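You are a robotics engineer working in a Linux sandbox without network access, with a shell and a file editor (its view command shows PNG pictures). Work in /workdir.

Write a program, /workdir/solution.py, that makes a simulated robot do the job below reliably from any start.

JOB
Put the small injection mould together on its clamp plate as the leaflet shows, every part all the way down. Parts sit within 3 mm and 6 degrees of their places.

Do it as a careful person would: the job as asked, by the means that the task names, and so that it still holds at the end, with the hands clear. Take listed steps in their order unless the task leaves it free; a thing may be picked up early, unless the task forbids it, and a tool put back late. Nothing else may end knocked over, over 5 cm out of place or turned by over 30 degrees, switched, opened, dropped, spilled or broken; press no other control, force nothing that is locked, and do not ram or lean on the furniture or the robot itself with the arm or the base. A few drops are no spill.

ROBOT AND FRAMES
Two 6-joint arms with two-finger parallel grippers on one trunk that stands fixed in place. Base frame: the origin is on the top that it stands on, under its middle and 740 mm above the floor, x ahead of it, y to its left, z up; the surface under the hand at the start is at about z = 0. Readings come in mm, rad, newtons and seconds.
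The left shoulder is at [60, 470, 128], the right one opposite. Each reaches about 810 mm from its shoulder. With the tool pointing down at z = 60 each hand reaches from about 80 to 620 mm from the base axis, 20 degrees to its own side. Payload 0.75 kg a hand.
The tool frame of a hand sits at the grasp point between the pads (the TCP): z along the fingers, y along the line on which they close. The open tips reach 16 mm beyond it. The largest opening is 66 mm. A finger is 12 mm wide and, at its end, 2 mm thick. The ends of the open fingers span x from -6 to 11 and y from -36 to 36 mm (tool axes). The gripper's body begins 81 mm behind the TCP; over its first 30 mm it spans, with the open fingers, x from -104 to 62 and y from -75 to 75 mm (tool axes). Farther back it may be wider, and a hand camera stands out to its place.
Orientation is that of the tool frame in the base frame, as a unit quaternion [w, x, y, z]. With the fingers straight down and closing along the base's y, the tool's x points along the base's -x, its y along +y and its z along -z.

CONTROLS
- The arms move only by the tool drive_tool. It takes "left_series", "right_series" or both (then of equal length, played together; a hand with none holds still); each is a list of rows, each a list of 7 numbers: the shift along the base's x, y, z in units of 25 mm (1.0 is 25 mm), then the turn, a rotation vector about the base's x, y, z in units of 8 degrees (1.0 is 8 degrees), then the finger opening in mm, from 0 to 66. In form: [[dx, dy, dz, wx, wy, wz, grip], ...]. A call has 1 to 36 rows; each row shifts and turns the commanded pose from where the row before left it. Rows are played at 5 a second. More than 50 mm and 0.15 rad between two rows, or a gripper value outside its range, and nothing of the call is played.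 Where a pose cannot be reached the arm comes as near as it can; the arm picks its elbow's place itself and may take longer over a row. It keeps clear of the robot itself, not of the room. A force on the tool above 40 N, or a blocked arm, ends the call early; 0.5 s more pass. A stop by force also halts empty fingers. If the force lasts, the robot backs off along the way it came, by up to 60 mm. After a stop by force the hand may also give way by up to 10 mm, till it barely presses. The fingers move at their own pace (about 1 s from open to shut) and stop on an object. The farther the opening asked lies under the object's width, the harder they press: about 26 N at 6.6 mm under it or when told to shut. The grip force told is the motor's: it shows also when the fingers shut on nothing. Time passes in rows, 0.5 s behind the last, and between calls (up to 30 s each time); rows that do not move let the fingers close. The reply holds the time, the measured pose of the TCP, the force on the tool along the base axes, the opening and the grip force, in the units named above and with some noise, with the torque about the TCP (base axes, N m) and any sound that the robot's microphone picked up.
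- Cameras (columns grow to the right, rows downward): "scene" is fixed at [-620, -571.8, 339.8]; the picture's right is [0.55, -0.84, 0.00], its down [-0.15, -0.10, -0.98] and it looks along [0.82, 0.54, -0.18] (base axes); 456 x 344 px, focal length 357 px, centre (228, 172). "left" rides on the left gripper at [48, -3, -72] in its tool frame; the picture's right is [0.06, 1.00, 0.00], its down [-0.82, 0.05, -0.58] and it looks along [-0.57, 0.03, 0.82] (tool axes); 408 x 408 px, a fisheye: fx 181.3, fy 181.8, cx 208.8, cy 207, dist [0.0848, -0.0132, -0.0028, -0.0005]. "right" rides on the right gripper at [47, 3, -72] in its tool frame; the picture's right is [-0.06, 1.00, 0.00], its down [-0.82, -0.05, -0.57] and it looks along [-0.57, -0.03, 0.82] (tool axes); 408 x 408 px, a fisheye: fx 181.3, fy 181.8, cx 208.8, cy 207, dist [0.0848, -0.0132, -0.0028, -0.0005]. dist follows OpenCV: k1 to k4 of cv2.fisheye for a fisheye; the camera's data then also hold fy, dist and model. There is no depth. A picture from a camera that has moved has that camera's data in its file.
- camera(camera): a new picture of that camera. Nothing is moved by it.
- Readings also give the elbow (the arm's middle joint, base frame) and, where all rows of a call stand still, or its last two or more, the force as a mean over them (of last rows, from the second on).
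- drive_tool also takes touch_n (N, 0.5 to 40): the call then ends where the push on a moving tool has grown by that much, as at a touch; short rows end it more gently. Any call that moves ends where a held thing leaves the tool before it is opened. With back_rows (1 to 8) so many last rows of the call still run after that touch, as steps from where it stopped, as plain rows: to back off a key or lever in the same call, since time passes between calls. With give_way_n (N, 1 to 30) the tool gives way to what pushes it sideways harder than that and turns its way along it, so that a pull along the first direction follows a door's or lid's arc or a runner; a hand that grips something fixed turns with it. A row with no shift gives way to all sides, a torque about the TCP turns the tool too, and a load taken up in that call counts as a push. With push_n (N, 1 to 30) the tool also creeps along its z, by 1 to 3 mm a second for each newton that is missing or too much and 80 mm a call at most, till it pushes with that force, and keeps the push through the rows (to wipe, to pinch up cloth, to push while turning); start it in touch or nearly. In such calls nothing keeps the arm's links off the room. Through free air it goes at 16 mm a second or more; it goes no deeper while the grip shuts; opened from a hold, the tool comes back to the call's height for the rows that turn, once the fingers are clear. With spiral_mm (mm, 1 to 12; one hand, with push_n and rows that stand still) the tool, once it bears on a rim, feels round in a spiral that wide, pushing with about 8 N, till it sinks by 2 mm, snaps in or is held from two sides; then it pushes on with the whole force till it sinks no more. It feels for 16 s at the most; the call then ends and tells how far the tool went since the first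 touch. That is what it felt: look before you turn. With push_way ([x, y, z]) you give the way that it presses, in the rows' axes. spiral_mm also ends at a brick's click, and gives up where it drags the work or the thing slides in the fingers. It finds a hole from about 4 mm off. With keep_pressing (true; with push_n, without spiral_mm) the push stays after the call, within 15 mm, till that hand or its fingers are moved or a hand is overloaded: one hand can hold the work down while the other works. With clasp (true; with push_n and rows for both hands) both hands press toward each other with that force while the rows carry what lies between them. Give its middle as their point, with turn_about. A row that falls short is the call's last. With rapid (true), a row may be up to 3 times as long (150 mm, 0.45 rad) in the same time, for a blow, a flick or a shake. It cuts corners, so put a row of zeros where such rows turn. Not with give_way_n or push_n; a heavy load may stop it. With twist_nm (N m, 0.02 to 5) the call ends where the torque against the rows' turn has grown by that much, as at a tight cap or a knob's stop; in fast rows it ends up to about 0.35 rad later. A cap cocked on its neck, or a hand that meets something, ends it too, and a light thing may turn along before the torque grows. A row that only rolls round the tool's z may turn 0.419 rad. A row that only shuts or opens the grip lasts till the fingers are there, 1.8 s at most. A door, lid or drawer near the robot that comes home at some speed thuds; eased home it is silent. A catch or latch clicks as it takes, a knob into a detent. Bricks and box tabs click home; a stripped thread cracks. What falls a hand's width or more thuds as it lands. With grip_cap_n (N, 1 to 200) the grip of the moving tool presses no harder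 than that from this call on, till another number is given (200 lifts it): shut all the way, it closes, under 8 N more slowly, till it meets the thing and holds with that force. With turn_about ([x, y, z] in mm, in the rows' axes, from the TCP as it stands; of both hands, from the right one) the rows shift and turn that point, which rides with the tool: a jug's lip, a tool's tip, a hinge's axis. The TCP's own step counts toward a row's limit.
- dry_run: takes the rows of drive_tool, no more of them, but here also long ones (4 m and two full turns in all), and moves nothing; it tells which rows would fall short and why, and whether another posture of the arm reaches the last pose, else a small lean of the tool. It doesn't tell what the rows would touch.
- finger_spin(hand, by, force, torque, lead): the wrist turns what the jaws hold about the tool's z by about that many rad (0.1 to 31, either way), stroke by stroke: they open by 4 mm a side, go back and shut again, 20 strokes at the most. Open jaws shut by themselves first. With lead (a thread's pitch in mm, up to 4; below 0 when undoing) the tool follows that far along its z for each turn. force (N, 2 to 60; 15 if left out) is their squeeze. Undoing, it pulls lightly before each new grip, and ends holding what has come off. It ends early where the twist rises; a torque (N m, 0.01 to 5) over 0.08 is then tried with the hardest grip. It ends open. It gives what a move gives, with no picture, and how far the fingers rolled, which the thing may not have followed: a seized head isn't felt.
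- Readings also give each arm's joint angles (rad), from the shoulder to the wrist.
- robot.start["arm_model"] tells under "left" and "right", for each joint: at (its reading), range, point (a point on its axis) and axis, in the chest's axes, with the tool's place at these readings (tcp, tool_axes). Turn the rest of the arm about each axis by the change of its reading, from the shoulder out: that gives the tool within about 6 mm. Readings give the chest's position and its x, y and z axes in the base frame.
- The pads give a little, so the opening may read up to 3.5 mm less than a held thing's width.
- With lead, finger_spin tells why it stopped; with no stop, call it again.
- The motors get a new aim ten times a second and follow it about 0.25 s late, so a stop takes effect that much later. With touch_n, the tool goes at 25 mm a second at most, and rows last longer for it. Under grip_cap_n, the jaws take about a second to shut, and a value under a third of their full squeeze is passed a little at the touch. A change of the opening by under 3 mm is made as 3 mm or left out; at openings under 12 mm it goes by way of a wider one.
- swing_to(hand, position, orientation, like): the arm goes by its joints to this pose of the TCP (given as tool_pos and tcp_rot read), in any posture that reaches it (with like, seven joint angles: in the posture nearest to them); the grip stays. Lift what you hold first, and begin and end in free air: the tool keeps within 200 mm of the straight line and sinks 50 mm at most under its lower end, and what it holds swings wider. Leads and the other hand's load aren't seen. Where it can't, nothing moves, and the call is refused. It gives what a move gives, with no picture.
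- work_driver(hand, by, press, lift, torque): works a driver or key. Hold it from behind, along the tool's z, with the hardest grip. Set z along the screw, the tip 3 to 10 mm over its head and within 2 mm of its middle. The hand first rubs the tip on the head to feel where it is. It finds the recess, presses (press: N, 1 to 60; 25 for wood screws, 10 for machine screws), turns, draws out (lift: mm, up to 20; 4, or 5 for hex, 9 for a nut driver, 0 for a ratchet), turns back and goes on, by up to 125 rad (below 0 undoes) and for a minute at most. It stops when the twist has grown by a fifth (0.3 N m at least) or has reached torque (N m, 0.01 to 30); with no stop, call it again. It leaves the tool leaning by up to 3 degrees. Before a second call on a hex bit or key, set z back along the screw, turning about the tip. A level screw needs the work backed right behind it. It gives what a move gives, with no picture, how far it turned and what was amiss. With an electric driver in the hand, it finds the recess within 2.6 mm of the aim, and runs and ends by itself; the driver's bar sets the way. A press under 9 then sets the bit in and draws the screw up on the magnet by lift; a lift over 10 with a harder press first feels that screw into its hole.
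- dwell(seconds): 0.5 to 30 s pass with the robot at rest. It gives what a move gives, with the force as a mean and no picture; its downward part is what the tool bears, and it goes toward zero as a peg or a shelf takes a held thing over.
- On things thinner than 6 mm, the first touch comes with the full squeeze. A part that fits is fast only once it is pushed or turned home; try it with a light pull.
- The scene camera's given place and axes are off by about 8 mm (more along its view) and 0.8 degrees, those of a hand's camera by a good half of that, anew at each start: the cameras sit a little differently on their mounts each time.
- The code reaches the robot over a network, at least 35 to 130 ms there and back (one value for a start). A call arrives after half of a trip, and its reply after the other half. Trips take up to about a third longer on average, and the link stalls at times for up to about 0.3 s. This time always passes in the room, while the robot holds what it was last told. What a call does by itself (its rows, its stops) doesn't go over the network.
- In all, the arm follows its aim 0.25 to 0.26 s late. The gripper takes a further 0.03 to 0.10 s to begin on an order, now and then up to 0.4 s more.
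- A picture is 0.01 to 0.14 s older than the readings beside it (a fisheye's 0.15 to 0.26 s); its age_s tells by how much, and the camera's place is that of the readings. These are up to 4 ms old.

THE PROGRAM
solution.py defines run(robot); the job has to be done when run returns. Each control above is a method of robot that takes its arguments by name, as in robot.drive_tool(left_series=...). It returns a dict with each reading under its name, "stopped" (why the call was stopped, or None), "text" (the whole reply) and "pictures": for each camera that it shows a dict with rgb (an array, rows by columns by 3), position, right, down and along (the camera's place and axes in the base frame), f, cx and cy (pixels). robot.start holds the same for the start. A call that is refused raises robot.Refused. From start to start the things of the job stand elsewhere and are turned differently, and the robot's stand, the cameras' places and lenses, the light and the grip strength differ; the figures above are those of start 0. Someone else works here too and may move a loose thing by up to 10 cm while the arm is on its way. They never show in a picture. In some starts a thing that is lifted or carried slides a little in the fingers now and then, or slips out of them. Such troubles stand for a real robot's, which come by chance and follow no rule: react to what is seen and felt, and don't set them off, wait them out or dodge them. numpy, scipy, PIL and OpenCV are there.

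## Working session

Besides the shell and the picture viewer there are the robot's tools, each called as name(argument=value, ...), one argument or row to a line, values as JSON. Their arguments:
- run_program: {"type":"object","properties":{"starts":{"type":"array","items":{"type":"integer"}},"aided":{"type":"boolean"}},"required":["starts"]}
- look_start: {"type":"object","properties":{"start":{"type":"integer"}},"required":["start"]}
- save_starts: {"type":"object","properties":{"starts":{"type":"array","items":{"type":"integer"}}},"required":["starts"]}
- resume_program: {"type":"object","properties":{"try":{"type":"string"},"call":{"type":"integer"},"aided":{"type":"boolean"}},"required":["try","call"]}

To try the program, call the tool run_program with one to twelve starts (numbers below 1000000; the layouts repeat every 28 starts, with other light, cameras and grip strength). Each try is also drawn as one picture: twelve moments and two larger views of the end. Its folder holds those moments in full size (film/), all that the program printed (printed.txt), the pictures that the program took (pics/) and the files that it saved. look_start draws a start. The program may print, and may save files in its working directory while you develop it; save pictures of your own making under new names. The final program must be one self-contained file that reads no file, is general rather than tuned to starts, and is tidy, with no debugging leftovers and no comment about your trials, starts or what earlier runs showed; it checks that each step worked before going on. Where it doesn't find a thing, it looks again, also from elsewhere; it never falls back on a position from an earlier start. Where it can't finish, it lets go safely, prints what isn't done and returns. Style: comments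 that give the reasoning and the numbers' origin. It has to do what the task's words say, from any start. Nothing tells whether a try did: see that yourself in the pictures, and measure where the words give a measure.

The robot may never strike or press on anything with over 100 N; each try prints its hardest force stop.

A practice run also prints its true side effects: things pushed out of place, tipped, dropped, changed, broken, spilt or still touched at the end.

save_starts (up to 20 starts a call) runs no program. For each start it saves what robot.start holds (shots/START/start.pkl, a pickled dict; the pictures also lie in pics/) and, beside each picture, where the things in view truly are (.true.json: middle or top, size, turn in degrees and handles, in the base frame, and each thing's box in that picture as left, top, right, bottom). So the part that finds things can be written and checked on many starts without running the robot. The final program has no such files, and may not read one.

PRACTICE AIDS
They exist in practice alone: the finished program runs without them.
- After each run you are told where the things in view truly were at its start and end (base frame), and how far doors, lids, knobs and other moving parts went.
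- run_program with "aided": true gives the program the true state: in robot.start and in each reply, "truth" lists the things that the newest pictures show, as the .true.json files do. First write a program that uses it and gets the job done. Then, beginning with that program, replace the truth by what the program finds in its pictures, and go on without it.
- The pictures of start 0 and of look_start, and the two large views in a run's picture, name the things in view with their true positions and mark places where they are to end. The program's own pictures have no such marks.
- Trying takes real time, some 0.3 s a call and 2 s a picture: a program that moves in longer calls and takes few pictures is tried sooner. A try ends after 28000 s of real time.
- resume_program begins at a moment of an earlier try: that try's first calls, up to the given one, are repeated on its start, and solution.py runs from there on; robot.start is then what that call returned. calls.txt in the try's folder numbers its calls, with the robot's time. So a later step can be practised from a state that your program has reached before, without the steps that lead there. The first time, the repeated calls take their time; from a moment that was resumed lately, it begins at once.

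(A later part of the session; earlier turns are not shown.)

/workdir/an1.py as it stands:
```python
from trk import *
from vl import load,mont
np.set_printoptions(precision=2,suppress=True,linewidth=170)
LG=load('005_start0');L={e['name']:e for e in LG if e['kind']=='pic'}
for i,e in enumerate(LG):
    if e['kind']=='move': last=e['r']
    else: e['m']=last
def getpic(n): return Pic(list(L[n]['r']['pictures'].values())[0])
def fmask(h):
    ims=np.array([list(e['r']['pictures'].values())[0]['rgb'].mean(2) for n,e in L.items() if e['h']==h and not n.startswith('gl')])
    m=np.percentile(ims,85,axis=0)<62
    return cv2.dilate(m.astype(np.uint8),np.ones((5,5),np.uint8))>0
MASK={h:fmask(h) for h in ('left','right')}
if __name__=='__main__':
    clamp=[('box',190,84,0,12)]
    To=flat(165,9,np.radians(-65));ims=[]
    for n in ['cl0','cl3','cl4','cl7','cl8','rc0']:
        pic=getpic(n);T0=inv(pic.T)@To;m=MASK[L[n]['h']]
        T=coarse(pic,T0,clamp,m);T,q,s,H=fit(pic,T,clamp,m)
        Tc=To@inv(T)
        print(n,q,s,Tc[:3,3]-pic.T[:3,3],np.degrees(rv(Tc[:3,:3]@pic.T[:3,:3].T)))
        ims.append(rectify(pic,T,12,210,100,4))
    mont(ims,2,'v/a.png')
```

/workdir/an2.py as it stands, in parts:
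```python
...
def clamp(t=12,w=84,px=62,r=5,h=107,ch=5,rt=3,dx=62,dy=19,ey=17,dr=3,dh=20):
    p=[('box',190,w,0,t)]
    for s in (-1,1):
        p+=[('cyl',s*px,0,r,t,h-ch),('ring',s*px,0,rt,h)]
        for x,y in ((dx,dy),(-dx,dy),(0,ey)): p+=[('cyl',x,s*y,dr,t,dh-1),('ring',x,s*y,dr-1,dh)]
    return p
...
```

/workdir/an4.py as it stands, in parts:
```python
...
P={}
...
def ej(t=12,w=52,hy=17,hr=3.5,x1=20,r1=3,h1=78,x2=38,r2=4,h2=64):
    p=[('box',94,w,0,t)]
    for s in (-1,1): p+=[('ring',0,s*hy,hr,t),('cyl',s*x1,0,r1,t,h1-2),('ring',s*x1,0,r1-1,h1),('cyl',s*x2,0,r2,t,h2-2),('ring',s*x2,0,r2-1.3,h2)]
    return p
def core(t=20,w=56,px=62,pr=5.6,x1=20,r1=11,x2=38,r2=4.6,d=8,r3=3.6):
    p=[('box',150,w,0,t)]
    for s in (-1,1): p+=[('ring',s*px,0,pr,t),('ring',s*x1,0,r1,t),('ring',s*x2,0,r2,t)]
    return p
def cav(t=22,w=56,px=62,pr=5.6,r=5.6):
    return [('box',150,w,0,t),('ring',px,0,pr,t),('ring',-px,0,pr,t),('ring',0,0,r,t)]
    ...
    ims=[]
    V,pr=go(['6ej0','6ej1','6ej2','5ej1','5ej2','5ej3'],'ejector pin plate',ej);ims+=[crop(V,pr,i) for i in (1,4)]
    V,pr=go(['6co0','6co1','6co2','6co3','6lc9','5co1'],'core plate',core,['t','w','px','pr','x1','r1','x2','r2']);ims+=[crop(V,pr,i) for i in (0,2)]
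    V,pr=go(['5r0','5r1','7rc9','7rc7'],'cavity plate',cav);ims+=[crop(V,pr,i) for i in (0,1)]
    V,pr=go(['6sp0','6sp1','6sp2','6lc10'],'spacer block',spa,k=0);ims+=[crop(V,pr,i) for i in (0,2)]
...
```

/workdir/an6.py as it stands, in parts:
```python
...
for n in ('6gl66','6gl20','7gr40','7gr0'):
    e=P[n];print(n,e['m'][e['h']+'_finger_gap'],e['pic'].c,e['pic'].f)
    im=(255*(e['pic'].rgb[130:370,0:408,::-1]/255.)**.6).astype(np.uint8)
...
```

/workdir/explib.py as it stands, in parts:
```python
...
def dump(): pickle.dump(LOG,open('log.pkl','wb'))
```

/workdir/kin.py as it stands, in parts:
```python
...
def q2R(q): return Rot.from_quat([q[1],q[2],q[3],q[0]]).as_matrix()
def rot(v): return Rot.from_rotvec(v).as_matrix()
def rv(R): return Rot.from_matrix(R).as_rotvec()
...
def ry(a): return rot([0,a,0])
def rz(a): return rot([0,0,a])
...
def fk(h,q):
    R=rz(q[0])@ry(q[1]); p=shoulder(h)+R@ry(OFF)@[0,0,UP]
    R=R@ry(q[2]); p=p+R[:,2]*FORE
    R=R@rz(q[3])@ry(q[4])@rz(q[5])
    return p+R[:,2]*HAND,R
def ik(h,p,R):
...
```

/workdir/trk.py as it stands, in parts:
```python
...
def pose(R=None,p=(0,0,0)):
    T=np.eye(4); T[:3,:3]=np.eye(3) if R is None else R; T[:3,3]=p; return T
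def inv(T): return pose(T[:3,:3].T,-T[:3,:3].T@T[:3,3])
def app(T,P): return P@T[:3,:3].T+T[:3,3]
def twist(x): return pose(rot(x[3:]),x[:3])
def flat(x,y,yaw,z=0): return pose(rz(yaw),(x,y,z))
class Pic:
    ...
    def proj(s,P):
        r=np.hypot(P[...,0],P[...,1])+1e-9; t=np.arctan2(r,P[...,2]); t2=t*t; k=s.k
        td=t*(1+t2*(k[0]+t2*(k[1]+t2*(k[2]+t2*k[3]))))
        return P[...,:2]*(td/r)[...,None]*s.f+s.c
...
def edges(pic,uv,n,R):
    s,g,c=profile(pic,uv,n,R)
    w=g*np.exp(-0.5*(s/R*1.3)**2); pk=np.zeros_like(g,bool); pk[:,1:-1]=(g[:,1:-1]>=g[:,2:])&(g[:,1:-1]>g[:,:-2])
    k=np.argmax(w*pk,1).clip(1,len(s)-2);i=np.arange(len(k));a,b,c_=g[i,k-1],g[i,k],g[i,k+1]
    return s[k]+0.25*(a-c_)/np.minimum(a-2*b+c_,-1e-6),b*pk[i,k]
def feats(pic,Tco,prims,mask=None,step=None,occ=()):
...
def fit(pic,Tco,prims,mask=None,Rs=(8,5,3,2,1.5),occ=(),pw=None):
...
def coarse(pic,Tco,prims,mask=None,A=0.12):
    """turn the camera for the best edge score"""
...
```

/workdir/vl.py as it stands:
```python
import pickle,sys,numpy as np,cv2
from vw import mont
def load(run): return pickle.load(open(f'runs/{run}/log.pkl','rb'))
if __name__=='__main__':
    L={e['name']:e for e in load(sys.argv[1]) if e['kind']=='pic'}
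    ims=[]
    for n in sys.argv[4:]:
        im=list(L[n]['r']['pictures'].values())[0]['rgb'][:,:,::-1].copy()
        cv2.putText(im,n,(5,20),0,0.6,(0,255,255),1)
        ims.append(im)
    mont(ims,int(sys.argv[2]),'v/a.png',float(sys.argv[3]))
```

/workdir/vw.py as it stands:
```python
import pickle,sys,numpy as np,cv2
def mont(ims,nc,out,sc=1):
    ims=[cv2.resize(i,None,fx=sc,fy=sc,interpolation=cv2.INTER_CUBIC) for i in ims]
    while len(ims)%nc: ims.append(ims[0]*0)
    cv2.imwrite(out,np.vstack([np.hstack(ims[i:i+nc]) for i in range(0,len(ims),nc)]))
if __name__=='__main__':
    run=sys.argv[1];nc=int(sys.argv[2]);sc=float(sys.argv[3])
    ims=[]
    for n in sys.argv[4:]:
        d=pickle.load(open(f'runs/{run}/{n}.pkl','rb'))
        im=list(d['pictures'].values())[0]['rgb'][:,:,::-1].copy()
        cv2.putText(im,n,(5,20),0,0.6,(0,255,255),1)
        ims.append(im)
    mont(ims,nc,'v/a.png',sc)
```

View /workdir/v/a.png

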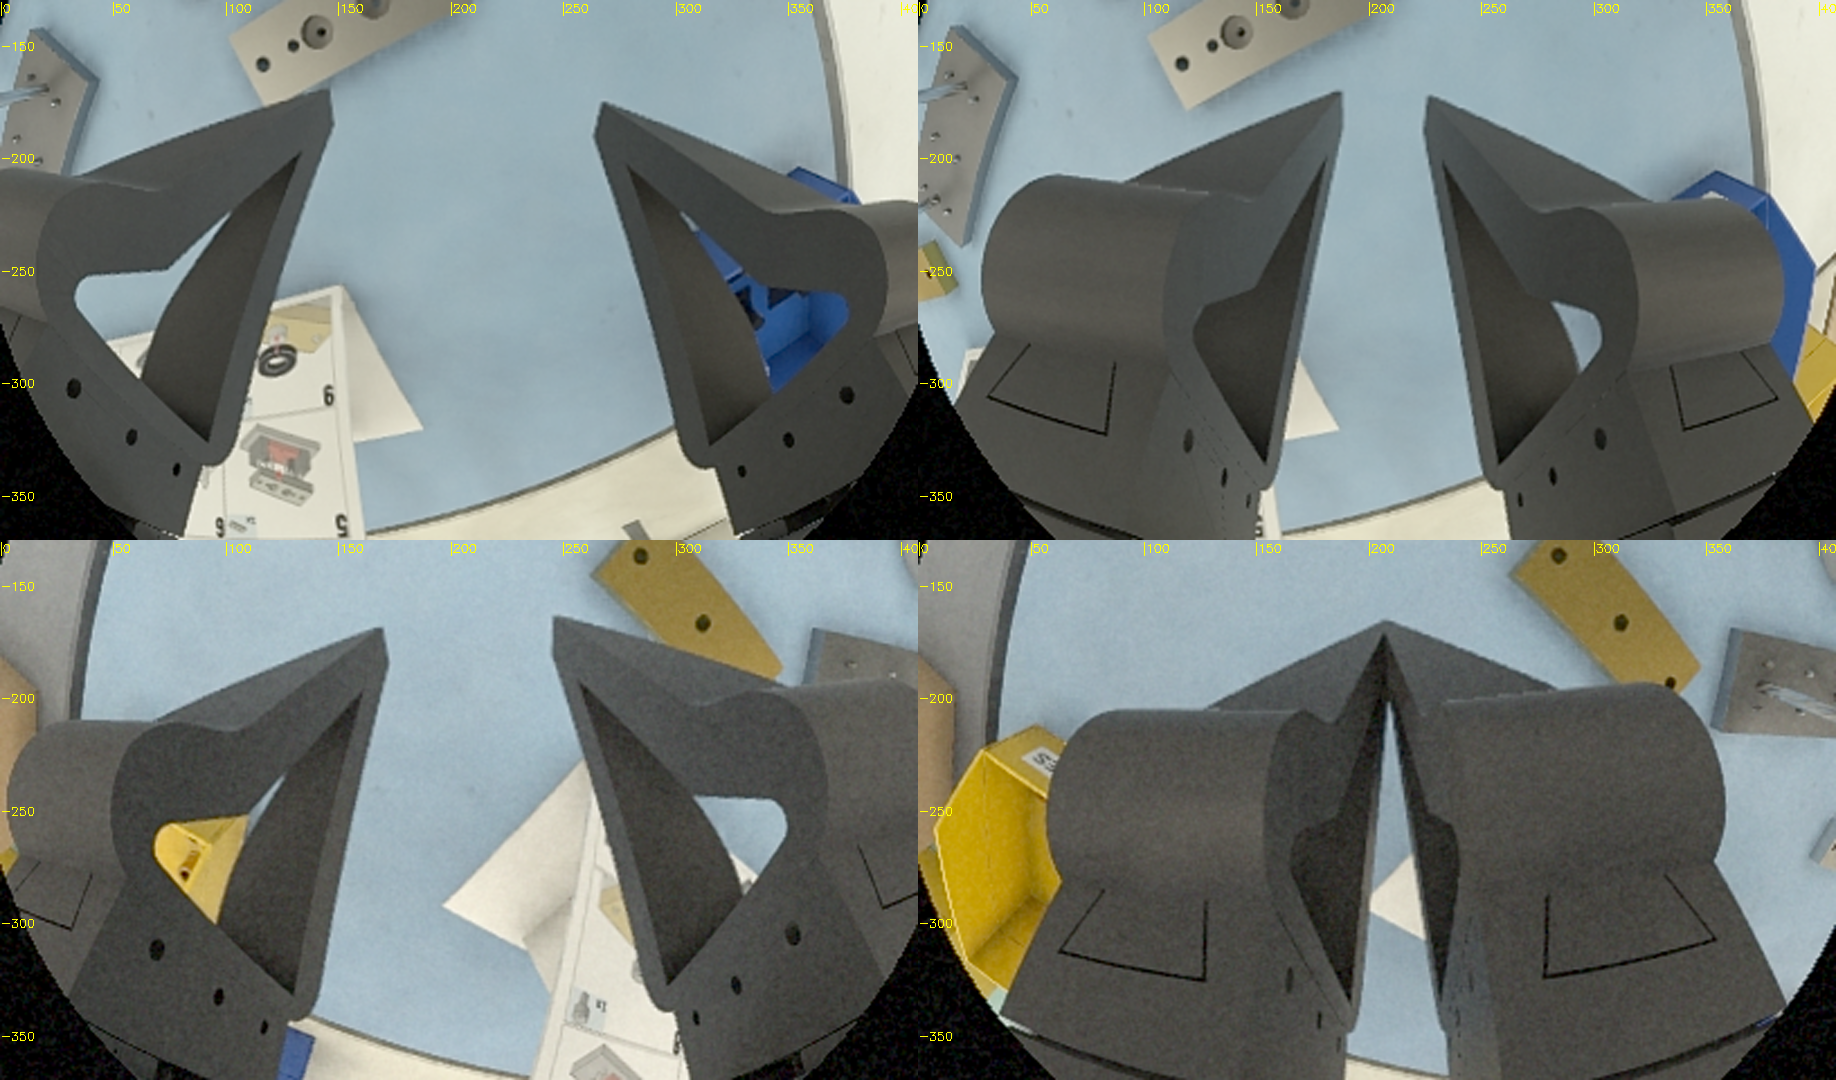

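```bash
cd /workdir; cat > an7.py <<'E'
from trk import *
from vl import mont
import pickle
np.set_printoptions(precision=2,suppress=True,linewidth=170)
M={'left':[],'right':[]};ims=[]
for s in range(32):
    d=pickle.load(open(f'shots/{s}/start.pkl','rb'))
    for h in M:
        p=Pic(d['pictures'][h]);T=inv(pose(q2R(d[h+'_tcp_rot']),d[h+'_tool_pos']))@p.T
        M[h].append(np.r_[T[:3,3],np.degrees(rv(T[:3,:3])),p.f,p.c,p.k])
        if s<6 and h=='left': print(s,M[h][-1])
        if s<12 and h=='left': ims.append(p.rgb[150:210,120:290,::-1])
for h in M: print(h,np.mean(M[h],0),np.std(M[h],0))
mont(ims,3,'v/a.png',3)
E
rm v/a.png; python3 an7.py
```

```text
0 [ 46.92  -2.81 -72.15 -28.2  -26.43  83.57 181.3  181.8  208.8  207.     0.08  -0.01  -0.    -0.  ]
1 [ 47.22  -2.74 -72.12 -27.98 -26.33  83.59 181.3  181.8  208.8  207.     0.08  -0.01  -0.    -0.  ]
2 [ 47.06  -3.   -72.05 -27.98 -26.44  83.71 181.3  181.8  208.8  207.     0.08  -0.01  -0.    -0.  ]
3 [ 46.83  -2.82 -71.95 -28.1  -26.39  83.68 181.3  181.8  208.8  207.     0.08  -0.01  -0.    -0.  ]
4 [ 47.08  -2.83 -72.06 -28.01 -26.49  83.6  181.3  181.8  208.8  207.     0.08  -0.01  -0.    -0.  ]
5 [ 46.72  -2.8  -72.14 -27.96 -26.4   83.64 181.3  181.8  208.8  207.     0.08  -0.01  -0.    -0.  ]
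left [ 46.97  -2.9  -72.14 -28.07 -26.44  83.63 181.3  181.8  208.8  207.     0.08  -0.01  -0.    -0.  ] [0.22 0.14 0.16 0.09 0.06 0.05 0.   0.   0.   0.   0.   0.   0.   0.  ]
right [ 48.26   3.23 -70.61 -26.86 -28.51  90.22 181.3  181.8  208.8  207.     0.08  -0.01  -0.    -0.  ] [0.15 0.16 0.12 0.08 0.07 0.07 0.   0.   0.   0.   0.   0.   0.   0.  ]
```

View /workdir/v/a.png

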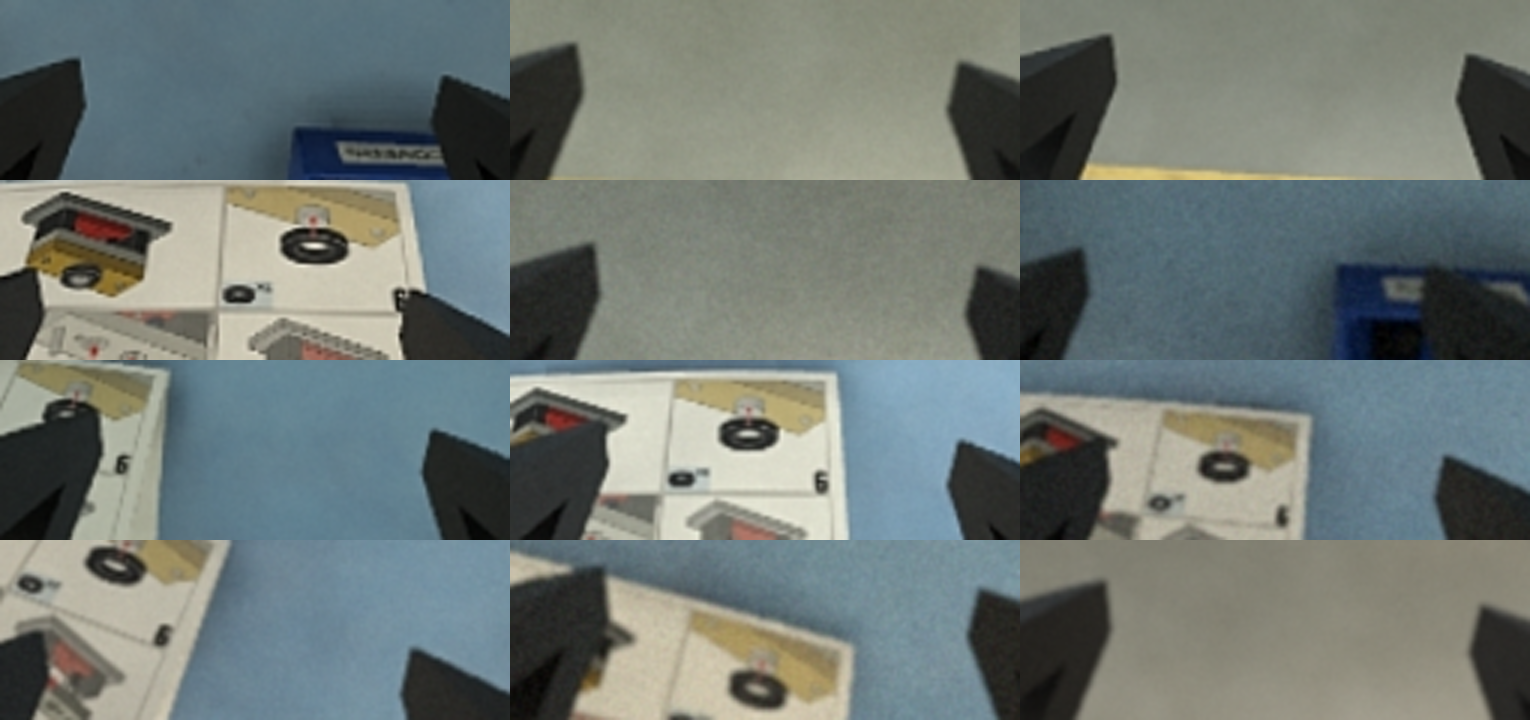

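```bash
cd /workdir; cat > an8.py <<'E'
from an4 import *
import pickle
from scipy.optimize import least_squares
NOM={'left':pose(rot(np.radians([-28.07,-26.44,83.63])),[46.97,-2.9,-72.14]),'right':pose(rot(np.radians([-26.86,-28.51,90.22])),[48.26,3.23,-70.61])}
pic=P['6gl66']['pic']
def px(x,y,ox=0,oy=0): return np.array([(x-ox)/2.25-.5,(y-oy)/2.25+130-.5])
obs={'A':[(66,-1,px(329,90)),(66,1,px(602,102)),(20,-1,px(1340,92,918)),(20,1,px(1428,96,918))],
'B':[(66,-1,px(333,125)),(66,1,px(594,135)),(20,-1,px(1342,125,918)),(20,1,px(1423,130,918))],
'C':[(66,-1,px(237,445)),(66,1,px(680,450)),(20,-1,px(1274,475,918)),(20,1,px(1484,475,918))],
'bulge_in':[(66,-1,px(100,180)),(66,1,px(825,198)),(20,-1,px(1210,192,918)),(20,1,px(1580,208,918))],
'bulge_out':[(20,-1,px(1055,175,918)),(20,1,px(1735,200,918))],
'notch':[(66,-1,px(165,192)),(66,1,px(775,212)),(20,-1,px(1255,203,918)),(20,1,px(1540,212,918))],
'base':[(66,-1,px(183,535)),(66,1,px(735,535)),(20,-1,px(1258,535,918)),(20,1,px(1510,535,918))]}
for k,o in obs.items():
    f=lambda x:np.concatenate([pic.proj(app(inv(NOM['left']),np.array([x[0],s*(g/2+x[1])+x[3],x[2]])))-u for g,s,u in o]+[[.01*x[3]]])
    r=least_squares(f,[0,0,0,0]);print(k,r.x,np.abs(r.fun).max())
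E
python3 an8.py
```

```text
A [ 7.26  0.54 17.75 -1.64] 0.5842607817938301
B [-1.32  0.02 16.34 -1.61] 1.1024582920246928
C [-29.81   8.28 -52.4    0.22] 3.8328295080258954
bulge_in [ 24.94   7.02 -44.31  -0.85] 5.365485278961671
bulge_out [ 29.51  19.59 -49.19   0.  ] 1.683794213615613
notch [ 18.47   6.11 -37.81   0.01] 2.1586652834372444
base [-19.01   7.6  -67.57   0.6 ] 9.078928935412137
```

```bash
cd /workdir; cat > an9.py <<'E'
from an4 import *
import pickle
NOM={'left':pose(rot(np.radians([-28.07,-26.44,83.63])),[46.97,-2.9,-72.14]),'right':pose(rot(np.radians([-26.86,-28.51,90.22])),[48.26,3.23,-70.61])}
def lines(x,gap):
    A=x[0:3];B=x[3:6];C=np.r_[x[6:8],-45];A2=np.array([x[0],x[8],x[2]]);E=np.r_[x[9:11],-25];G0=np.array([x[11],11,x[12]]);G1=np.array([x[11],17,x[12]])
    Ps=[];Ts=[]
    for a,b,n in ((A,B,8),(B,C,30),(A2,E,24),(G0,G1,8)):
        t=(np.arange(n)+.75)/(n+.5)
        for s in (-1,1):
            Ps.append((a+(b-a)*t[:,None]+[0,gap/2,0])*[1,s,1]);Ts.append(np.tile((b-a)*[1,s,1]/np.linalg.norm(b-a),(n,1)))
    return np.vstack(Ps),np.vstack(Ts)
x=np.array([7.3,.3,17,-1.3,0,16.5,-26.7,7.4,1.5,20,14,29,-47.])
G=[]
for s in range(32):
    d=pickle.load(open(f'shots/{s}/start.pkl','rb'))
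    for h in NOM:
        pics=[(Pic(d['pictures'][h]),d[h+'_finger_gap'])]
        if s==0: pics+=[(e['pic'],e['m'][h+'_finger_gap']) for n,e in P.items() if n[:3]==('6gl' if h=='left' else '7gr') and n[3:]!='0']
        G.append([h,pics,np.zeros(6)])
def Tof(g): return inv(NOM[g[0]]@twist(g[2]))
def meas(g,x,R,sel=None):
    out=[]
    for pic,gap in g[1]:
        T=Tof(g);Pp,Tt=lines(x,gap);Pc=app(T,Pp);uv=pic.proj(Pc);t=pic.proj(Pc+.1*Tt@T[:3,:3].T)-uv;n=np.c_[-t[:,1],t[:,0]];n/=np.linalg.norm(n,axis=1)[:,None]
        d,gr=edges(pic,uv,n,R);w=np.clip((gr-4)/12,0,1)*(np.linalg.norm(uv-pic.c,axis=1)<205)*(uv[:,0]>4)*(uv[:,0]<403)
        Jc=np.stack([((pic.proj(app(inv(NOM[g[0]]@twist(g[2]+e*1e-4)),Pp))-uv)*n).sum(1)/1e-4 for e in np.eye(6)],1)
        Jx=np.stack([((pic.proj(app(T,lines(x+e*1e-4,gap)[0]))-uv)*n).sum(1)/1e-4 for e in np.eye(len(x))],1)
        out.append((d,w,Jc,Jx))
    return [np.concatenate(o) for o in zip(*out)]
for R in (14,10,7,5,3,2,2,2):
    M=[meas(g,x,R) for g in G];N=6*len(G)+len(x);dx=np.zeros(N)
    pr=np.r_[np.tile([1/2.5**2]*3+[1/.005**2]*3,len(G)),np.full(len(x),1/5.**2 if R<14 else 1)];x0=np.r_[np.concatenate([g[2] for g in G]),x*0]
    for sg in (R,R/2,R/3):
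        H=np.diag(pr);b=-pr*x0
        for i,(d,w0,Jc,Jx) in enumerate(M):
            idx=np.r_[6*i:6*i+6,N-len(x):N];J=np.c_[Jc,Jx];w=w0/(1+((d-J@dx[idx])/sg)**2)**2/max(1,R/2)**2
            H[np.ix_(idx,idx)]+=J.T@(J*w[:,None]);b[idx]+=J.T@(w*d)
        dx=np.linalg.solve(H,b)
    for i,g in enumerate(G): g[2]=g[2]+dx[6*i:6*i+6]
    x=x+dx[-len(x):];print(R,x)
X=np.array([g[2] for g in G]);X[:,3:]*=57.3;print(X.mean(0),X.std(0));print(X[:6])
print(np.array([np.mean(abs(m[0][m[1]>.5])<.6) for m in M]))
ims=[]
for g,k in ((G[0],1),(G[0],3),(G[7],0),(G[20],0)):
    pic,gap=g[1][k];im=cv2.resize(pic.rgb[:,:,::-1],None,fx=2.2,fy=2.2)
    for u in pic.proj(app(Tof(g),lines(x,gap)[0])): cv2.circle(im,tuple(((u+.5)*2.2*16-8).round().astype(int)),14,(0,255,0),-1,cv2.LINE_AA,4)
    ims.append(im[330:760])
mont(ims,2,'v/a.png')
E
rm v/a.png; python3 an9.py
```

```text
14 [  8.52   0.32  17.52  -1.14   0.19  16.07 -25.82   7.37   2.08  18.96  14.24  28.76 -47.23]
10 [  9.24  -0.34  15.57  -0.02  -0.57  14.89 -21.67   5.34   1.86  17.82  17.71  27.16 -44.86]
7 [  9.32  -0.34  15.55  -0.32  -0.34  15.55 -22.     5.51   1.69  17.49  18.85  25.51 -43.04]
5 [  9.15  -0.12  16.18  -0.59  -0.17  16.05 -22.27   5.65   1.59  17.47  18.97  23.98 -41.23]
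3 [  8.88  -0.01  16.51  -0.72  -0.08  16.32 -22.65   5.85   2.2   17.29  19.63  22.53 -39.26]
2 [  8.77  -0.07  16.34  -0.65  -0.13  16.19 -22.96   6.01   2.79  16.96  20.77  22.31 -39.01]
2 [  8.76  -0.11  16.23  -0.62  -0.14  16.14 -22.99   6.03   2.99  16.84  21.17  22.74 -39.66]
2 [  8.77  -0.11  16.21  -0.6   -0.14  16.11 -22.97   6.03   3.    16.84  21.19  23.09 -40.17]
[ 0.35  0.02  0.01 -0.01  0.07  0.01] [2.66 2.57 5.19 0.17 0.18 0.24]
[[-0.3  -1.05 -0.62 -0.13  0.9   0.66]
 [ 0.08  4.52  0.61  0.35 -0.13  0.17]
 [ 1.35  0.86  4.47  0.    0.28  0.49]
 [-0.34  4.04  7.29 -0.08 -0.19  0.19]
 [-0.7   3.66 -2.67 -0.13  0.26  0.35]
 [-3.27  3.42  2.98  0.02 -0.2   0.06]]
[0.95 0.92 0.93 0.91 0.96 0.93 0.76 0.91 0.96 0.96 0.68 0.97 0.91 0.93 0.88 0.91 0.98 0.94 0.72 0.9  0.91 0.92 0.94 0.95 0.91 0.96 0.92 0.89 0.9  0.64 0.86 0.89 0.94
 0.96 0.69 0.93 0.91 0.86 0.91 0.95 0.94 0.96 0.92 0.88 0.95 0.95 0.93 0.96 0.96 0.99 0.96 0.94 0.95 0.89 0.96 0.91 0.9  0.9  0.94 0.94 0.96 0.95 0.99 0.93]
```

View /workdir/v/a.png

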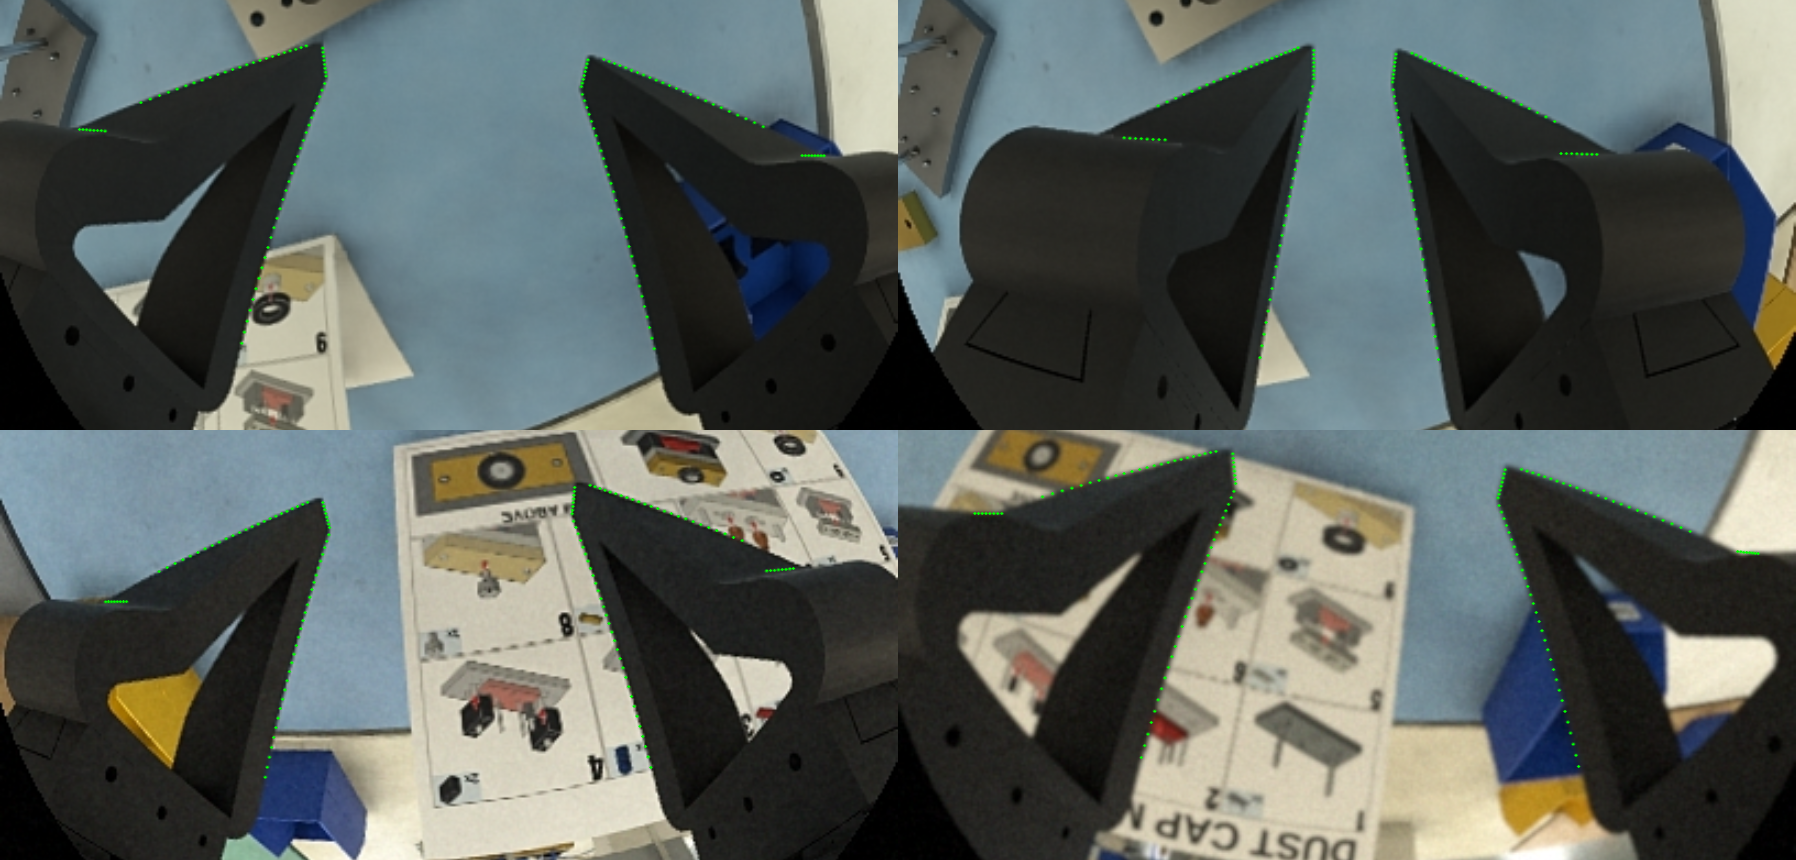

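```bash
cd /workdir; cat > an10.py <<'E'
from an4 import *
from an2 import clamp
import pickle,os
from scipy.optimize import least_squares
NOM={'left':pose(rot(np.radians([-28.07,-26.44,83.63])),[46.97,-2.9,-72.14]),'right':pose(rot(np.radians([-26.86,-28.51,90.22])),[48.26,3.23,-70.61])}
OB={'mould clamp plate':(clamp(t=16,h=107,dh=24,ch=4),flat(165,9,np.radians(-65))),'core plate':(core(pr=5.2,r1=10.9,r2=4.15),flat(243,302,np.radians(-82))),'cavity plate':(cav(pr=5.2,r=5.8),flat(225,-198,np.radians(-102))),'ejector pin plate':(ej(t=14,hr=3.25,r1=2.5,r2=3.5),flat(127,265,np.radians(-79)))}
if not os.path.exists('obs.pkl'):
    O=[]
    for n,e in P.items():
        if n[1]=='g' or n[:3] in('5ej','5co','5sp','5bl') and n not in ('5bl0','5bl7'): continue
        for name,(pr,To) in OB.items():
            if n=='6co3' or n[:3]=='6ej' and name=='core plate': continue
            pic=e['pic'];m=an1.MASK[e['h']];T=inv(pic.T)@To
            if len(feats(pic,T,pr[:1],m)[0])<60 or np.linalg.norm(T[:3,3])>330: continue
            T=coarse(pic,T,pr[:1],m,.08);T,q,s,H=fit(pic,T,pr,m,Rs=(5,3,2,1.5))
            if q>.7: O.append((n,e['h'],name,pic.T,T,H))
    pickle.dump(O,open('obs.pkl','wb'))
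O=pickle.load(open('obs.pkl','rb'))
def logT(T): return np.r_[T[:3,3],rv(T[:3,:3])]
def basis(h,q):
    a=q[1]+OFF;b=q[1]+q[2];p,R=fk(h,q);F=rz(q[0])@ry(b);z=R[:,2]
    t3=np.cross(z,[0,0,-1])@F[:,2];t4=np.cross(z,[0,0,-1])@(F@rz(q[3]))[:,1];tp=np.cross(z,[0,0,-1])@F[:,1]
    return np.array([1.0*np.sin(a)+.7*np.sin(b)+.15*tp,.7*np.sin(b)+.15*tp,t3,t4])
for h in ('left','right'):
    Oh=[o for o in O if o[1]==h];names=list(OB)
    for use in ('off','off+flex','off+flex+gain'):
        def res(x,show=False):
            out=[]
            for n,_,name,Tr,T,H in Oh:
                Tt=Tr@inv(NOM[h]);q=ik(h,Tt[:3,3],Tt[:3,:3]);dq=x[:6].copy()
                if 'flex' in use: dq[1:5]+=x[12:16]*basis(h,q)
                if 'gain' in use: dq+=x[16:22]*(q-[np.sign(q[0])*1.3,.3,1.4,0,1.4,0])
                p,R=fk(h,q+dq);Tc=pose(R,p)@NOM[h]@twist(x[6:12]);k=22+3*names.index(name)
                To=OB[name][1]@flat(*x[k:k+3]);d=logT(inv(T)@inv(Tc)@To)
                C=np.linalg.inv(H)*.5**2+np.diag([.1**2]*3+[.0005**2]*3)
                out.append(np.linalg.solve(np.linalg.cholesky(C),d))
                if show: print(n,name[:6],d[:3],np.degrees(d[3:]),np.linalg.norm(out[-1]).round(1))
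            return np.concatenate(out+[x[:6]/.05,x[6:9]/4,x[9:12]/.005,x[12:22]/.05,x[22:]/np.tile([.3,.3,.005],4)])
        r=least_squares(res,np.zeros(34),x_scale='jac',loss='soft_l1');x=r.x
        print(h,use,len(Oh),'cost',round(r.cost),'off',np.degrees(x[:6]),'mount',x[6:9],np.degrees(x[9:12]),'flex',np.degrees(x[12:16]),'gain',x[16:22]*100)
        if use=='off+flex' and h=='left': res(x,True)
E
python3 an10.py
```

```text
left off 50 cost 482 off [-0.35 -0.06 -0.14  1.93  1.1  -1.41] mount [-0.56  0.64 -0.86] [0.14 1.21 0.24] flex [-0.  0.  0.  0.] gain [-0. -0.  0. -0.  0. -0.]
left off+flex 50 cost 438 off [-0.35  0.33 -0.12  1.93  1.2  -1.4 ] mount [-0.68  0.68 -0.88] [0.13 1.22 0.24] flex [-0.23 -0.35 -0.07  0.33] gain [ 0.  0. -0.  0.  0.  0.]
5cl0 mould  [0.39 0.05 0.5 ] [0.03 0.52 0.14] 5.4
5cl1 mould  [-0.99 -0.18  1.  ] [ 0.01 -0.17  0.04] 7.1
5cl1 cavity [ 0.06 -0.01 -0.63] [0.02 0.19 0.06] 3.3
5cl2 mould  [0.03 0.37 0.3 ] [0.16 0.15 0.01] 4.1
5cl3 mould  [-0.08  0.5   0.09] [-0.07  0.46 -0.29] 7.8
5cl3 cavity [ 0.14  0.48 -0.52] [-0.04  0.04 -0.01] 2.8
5cl4 mould  [ 0.08 -0.4  -0.06] [-0.76  0.1  -0.03] 3.8
5cl4 cavity [ 1.13 -0.05 -1.07] [-0.56 -0.12 -0.35] 2.3
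5cl5 mould  [ 0.14  0.17 -0.16] [-0.46  0.1   0.13] 5.6
5cl5 ejecto [1.18 0.46 0.39] [-0.58 -0.29 -0.06] 3.7
5cl6 mould  [ 0.13 -0.07 -0.  ] [0.07 0.36 0.03] 4.5
5cl7 mould  [ 0.41 -0.2  -0.22] [-0.01 -0.13  0.05] 3.3
5cl8 mould  [-0.55 -0.41  1.42] [-0.04 -0.12 -0.19] 10.0
5cl9 mould  [-1.45  0.29  0.07] [-0.94  0.28  0.6 ] 19.8
5cl10 mould  [-0.41  0.21  1.14] [-0.09 -0.09 -0.28] 9.0
5bl0 mould  [-0.04 -0.2   0.43] [0.15 0.26 0.19] 4.9
5bl0 cavity [ 0.28 -0.17 -0.11] [-0.42 -0.05  0.03] 1.8
5bl7 mould  [-0.76 -0.12  0.55] [ 0.34 -0.03  0.18] 7.0
5bl7 cavity [-0.26 -0.31  0.05] [-0.24 -0.01  0.11] 1.6
6lc0 mould  [0.06 0.15 0.43] [0.05 0.47 0.09] 3.3
6lc1 mould  [-0.01  0.16  0.84] [ 0.08  0.32 -0.01] 5.6
6lc1 cavity [-0.65 -0.29 -0.18] [-0.46  0.18  0.01] 3.4
6lc2 mould  [-0.16 -0.22 -0.14] [-0.82  0.53 -0.06] 5.7
6lc2 ejecto [1.68 0.18 1.35] [-0.55 -0.25  0.23] 3.4
6lc3 mould  [-0.37  0.24  0.28] [0.32 0.66 0.07] 7.6
6lc3 ejecto [ 1.23 -0.32  1.05] [-0.1   0.05 -0.08] 2.3
6lc4 mould  [0.24 0.71 0.05] [ 0.07 -0.14  0.  ] 6.0
6lc4 core p [-0.77  1.42 -1.94] [-0.1  -0.01 -0.05] 4.3
6lc4 ejecto [ 0.89 -0.22  0.56] [-0.09 -0.22 -0.02] 3.3
6lc5 mould  [ 0.25 -0.42  0.51] [-0.21 -0.37 -0.05] 6.1
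6lc6 mould  [-0.48 -0.29  1.25] [0.22 0.12 0.12] 5.3
6lc6 cavity [ 0.7   0.46 -0.74] [0.05 0.08 0.09] 3.0
6lc8 core p [-0.31  0.95 -1.38] [-0.41  0.1   0.02] 4.6
6lc8 ejecto [-0.14  0.01  0.48] [ 0.05  0.23 -0.05] 1.8
6lc9 core p [-0.57 -0.08 -0.91] [-0.23  0.34  0.02] 5.6
6lc9 ejecto [-0.36 -0.56  0.53] [0.08 0.05 0.03] 7.3
6lc10 ejecto [-0.25 -0.26 -0.08] [-0.37 -0.25 -0.13] 5.2
6sp0 mould  [-3.85 -1.41  2.17] [0.21 0.32 0.34] 3.5
6sp2 ejecto [ 0.38 -1.11 -1.89] [-5.38 -0.5  -0.16] 16.1
6co0 mould  [-2.56  1.21  0.81] [-0.63 -0.2   0.19] 5.4
6co0 core p [-0.02  0.54 -0.99] [ 0.09 -0.16 -0.1 ] 8.7
6co0 ejecto [-0.01  0.36  0.37] [ 0.24 -0.27  0.12] 2.4
6co1 core p [ 4.81 -1.74 -0.96] [-0.05 -0.09  0.24] 49.3
6co1 ejecto [-0.02  0.38  0.15] [ 0.18  0.11 -0.36] 2.4
6co2 ejecto [ 0.31  0.54 -0.13] [-0.07 -0.05 -0.01] 4.6
6ej0 ejecto [0.26 0.44 0.26] [-0.2  -0.25  0.12] 5.9
6ej1 mould  [-0.59  0.26 -0.46] [ 0.95  0.05 -0.17] 3.2
6ej1 ejecto [0.22 0.03 0.37] [-0.47 -0.15 -0.09] 4.2
6ej2 mould  [-3.7   4.18  4.58] [ 0.99 -0.94  0.94] 8.9
6ej2 ejecto [-0.12 -0.15  0.29] [ 0.03 -0.02 -0.06] 2.9
left off+flex+gain 50 cost 419 off [-0.36  1.35 -0.73  1.96  1.31 -1.41] mount [-0.65  0.39 -0.73] [0.1  1.21 0.24] flex [-1.13  0.4  -0.71  0.31] gain [ 0.13  2.07  0.35 -0.91  0.09  0.02]
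right off 31 cost 316 off [ 0.07 -0.51 -0.1  -0.16  0.54 -0.87] mount [-1.09  4.13  0.84] [0.16 0.38 0.19] flex [-0.  0.  0.  0.] gain [ 0.  0.  0.  0. -0.  0.]
right off+flex 31 cost 277 off [ 0.09  0.21 -0.35 -0.15  0.64 -0.86] mount [-1.04  4.28 -0.  ] [0.04 0.34 0.17] flex [-0.41 -0.11 -0.38 -0.17] gain [ 0.  0. -0.  0. -0.  0.]
right off+flex+gain 31 cost 231 off [ 0.09  3.92 -1.93 -0.19  0.63 -0.79] mount [-1.33  4.45 -0.55] [-0.03  0.38  0.19] flex [-3.75  2.47  0.76 -0.02] gain [0.45 6.95 0.74 1.45 0.65 0.06]
```

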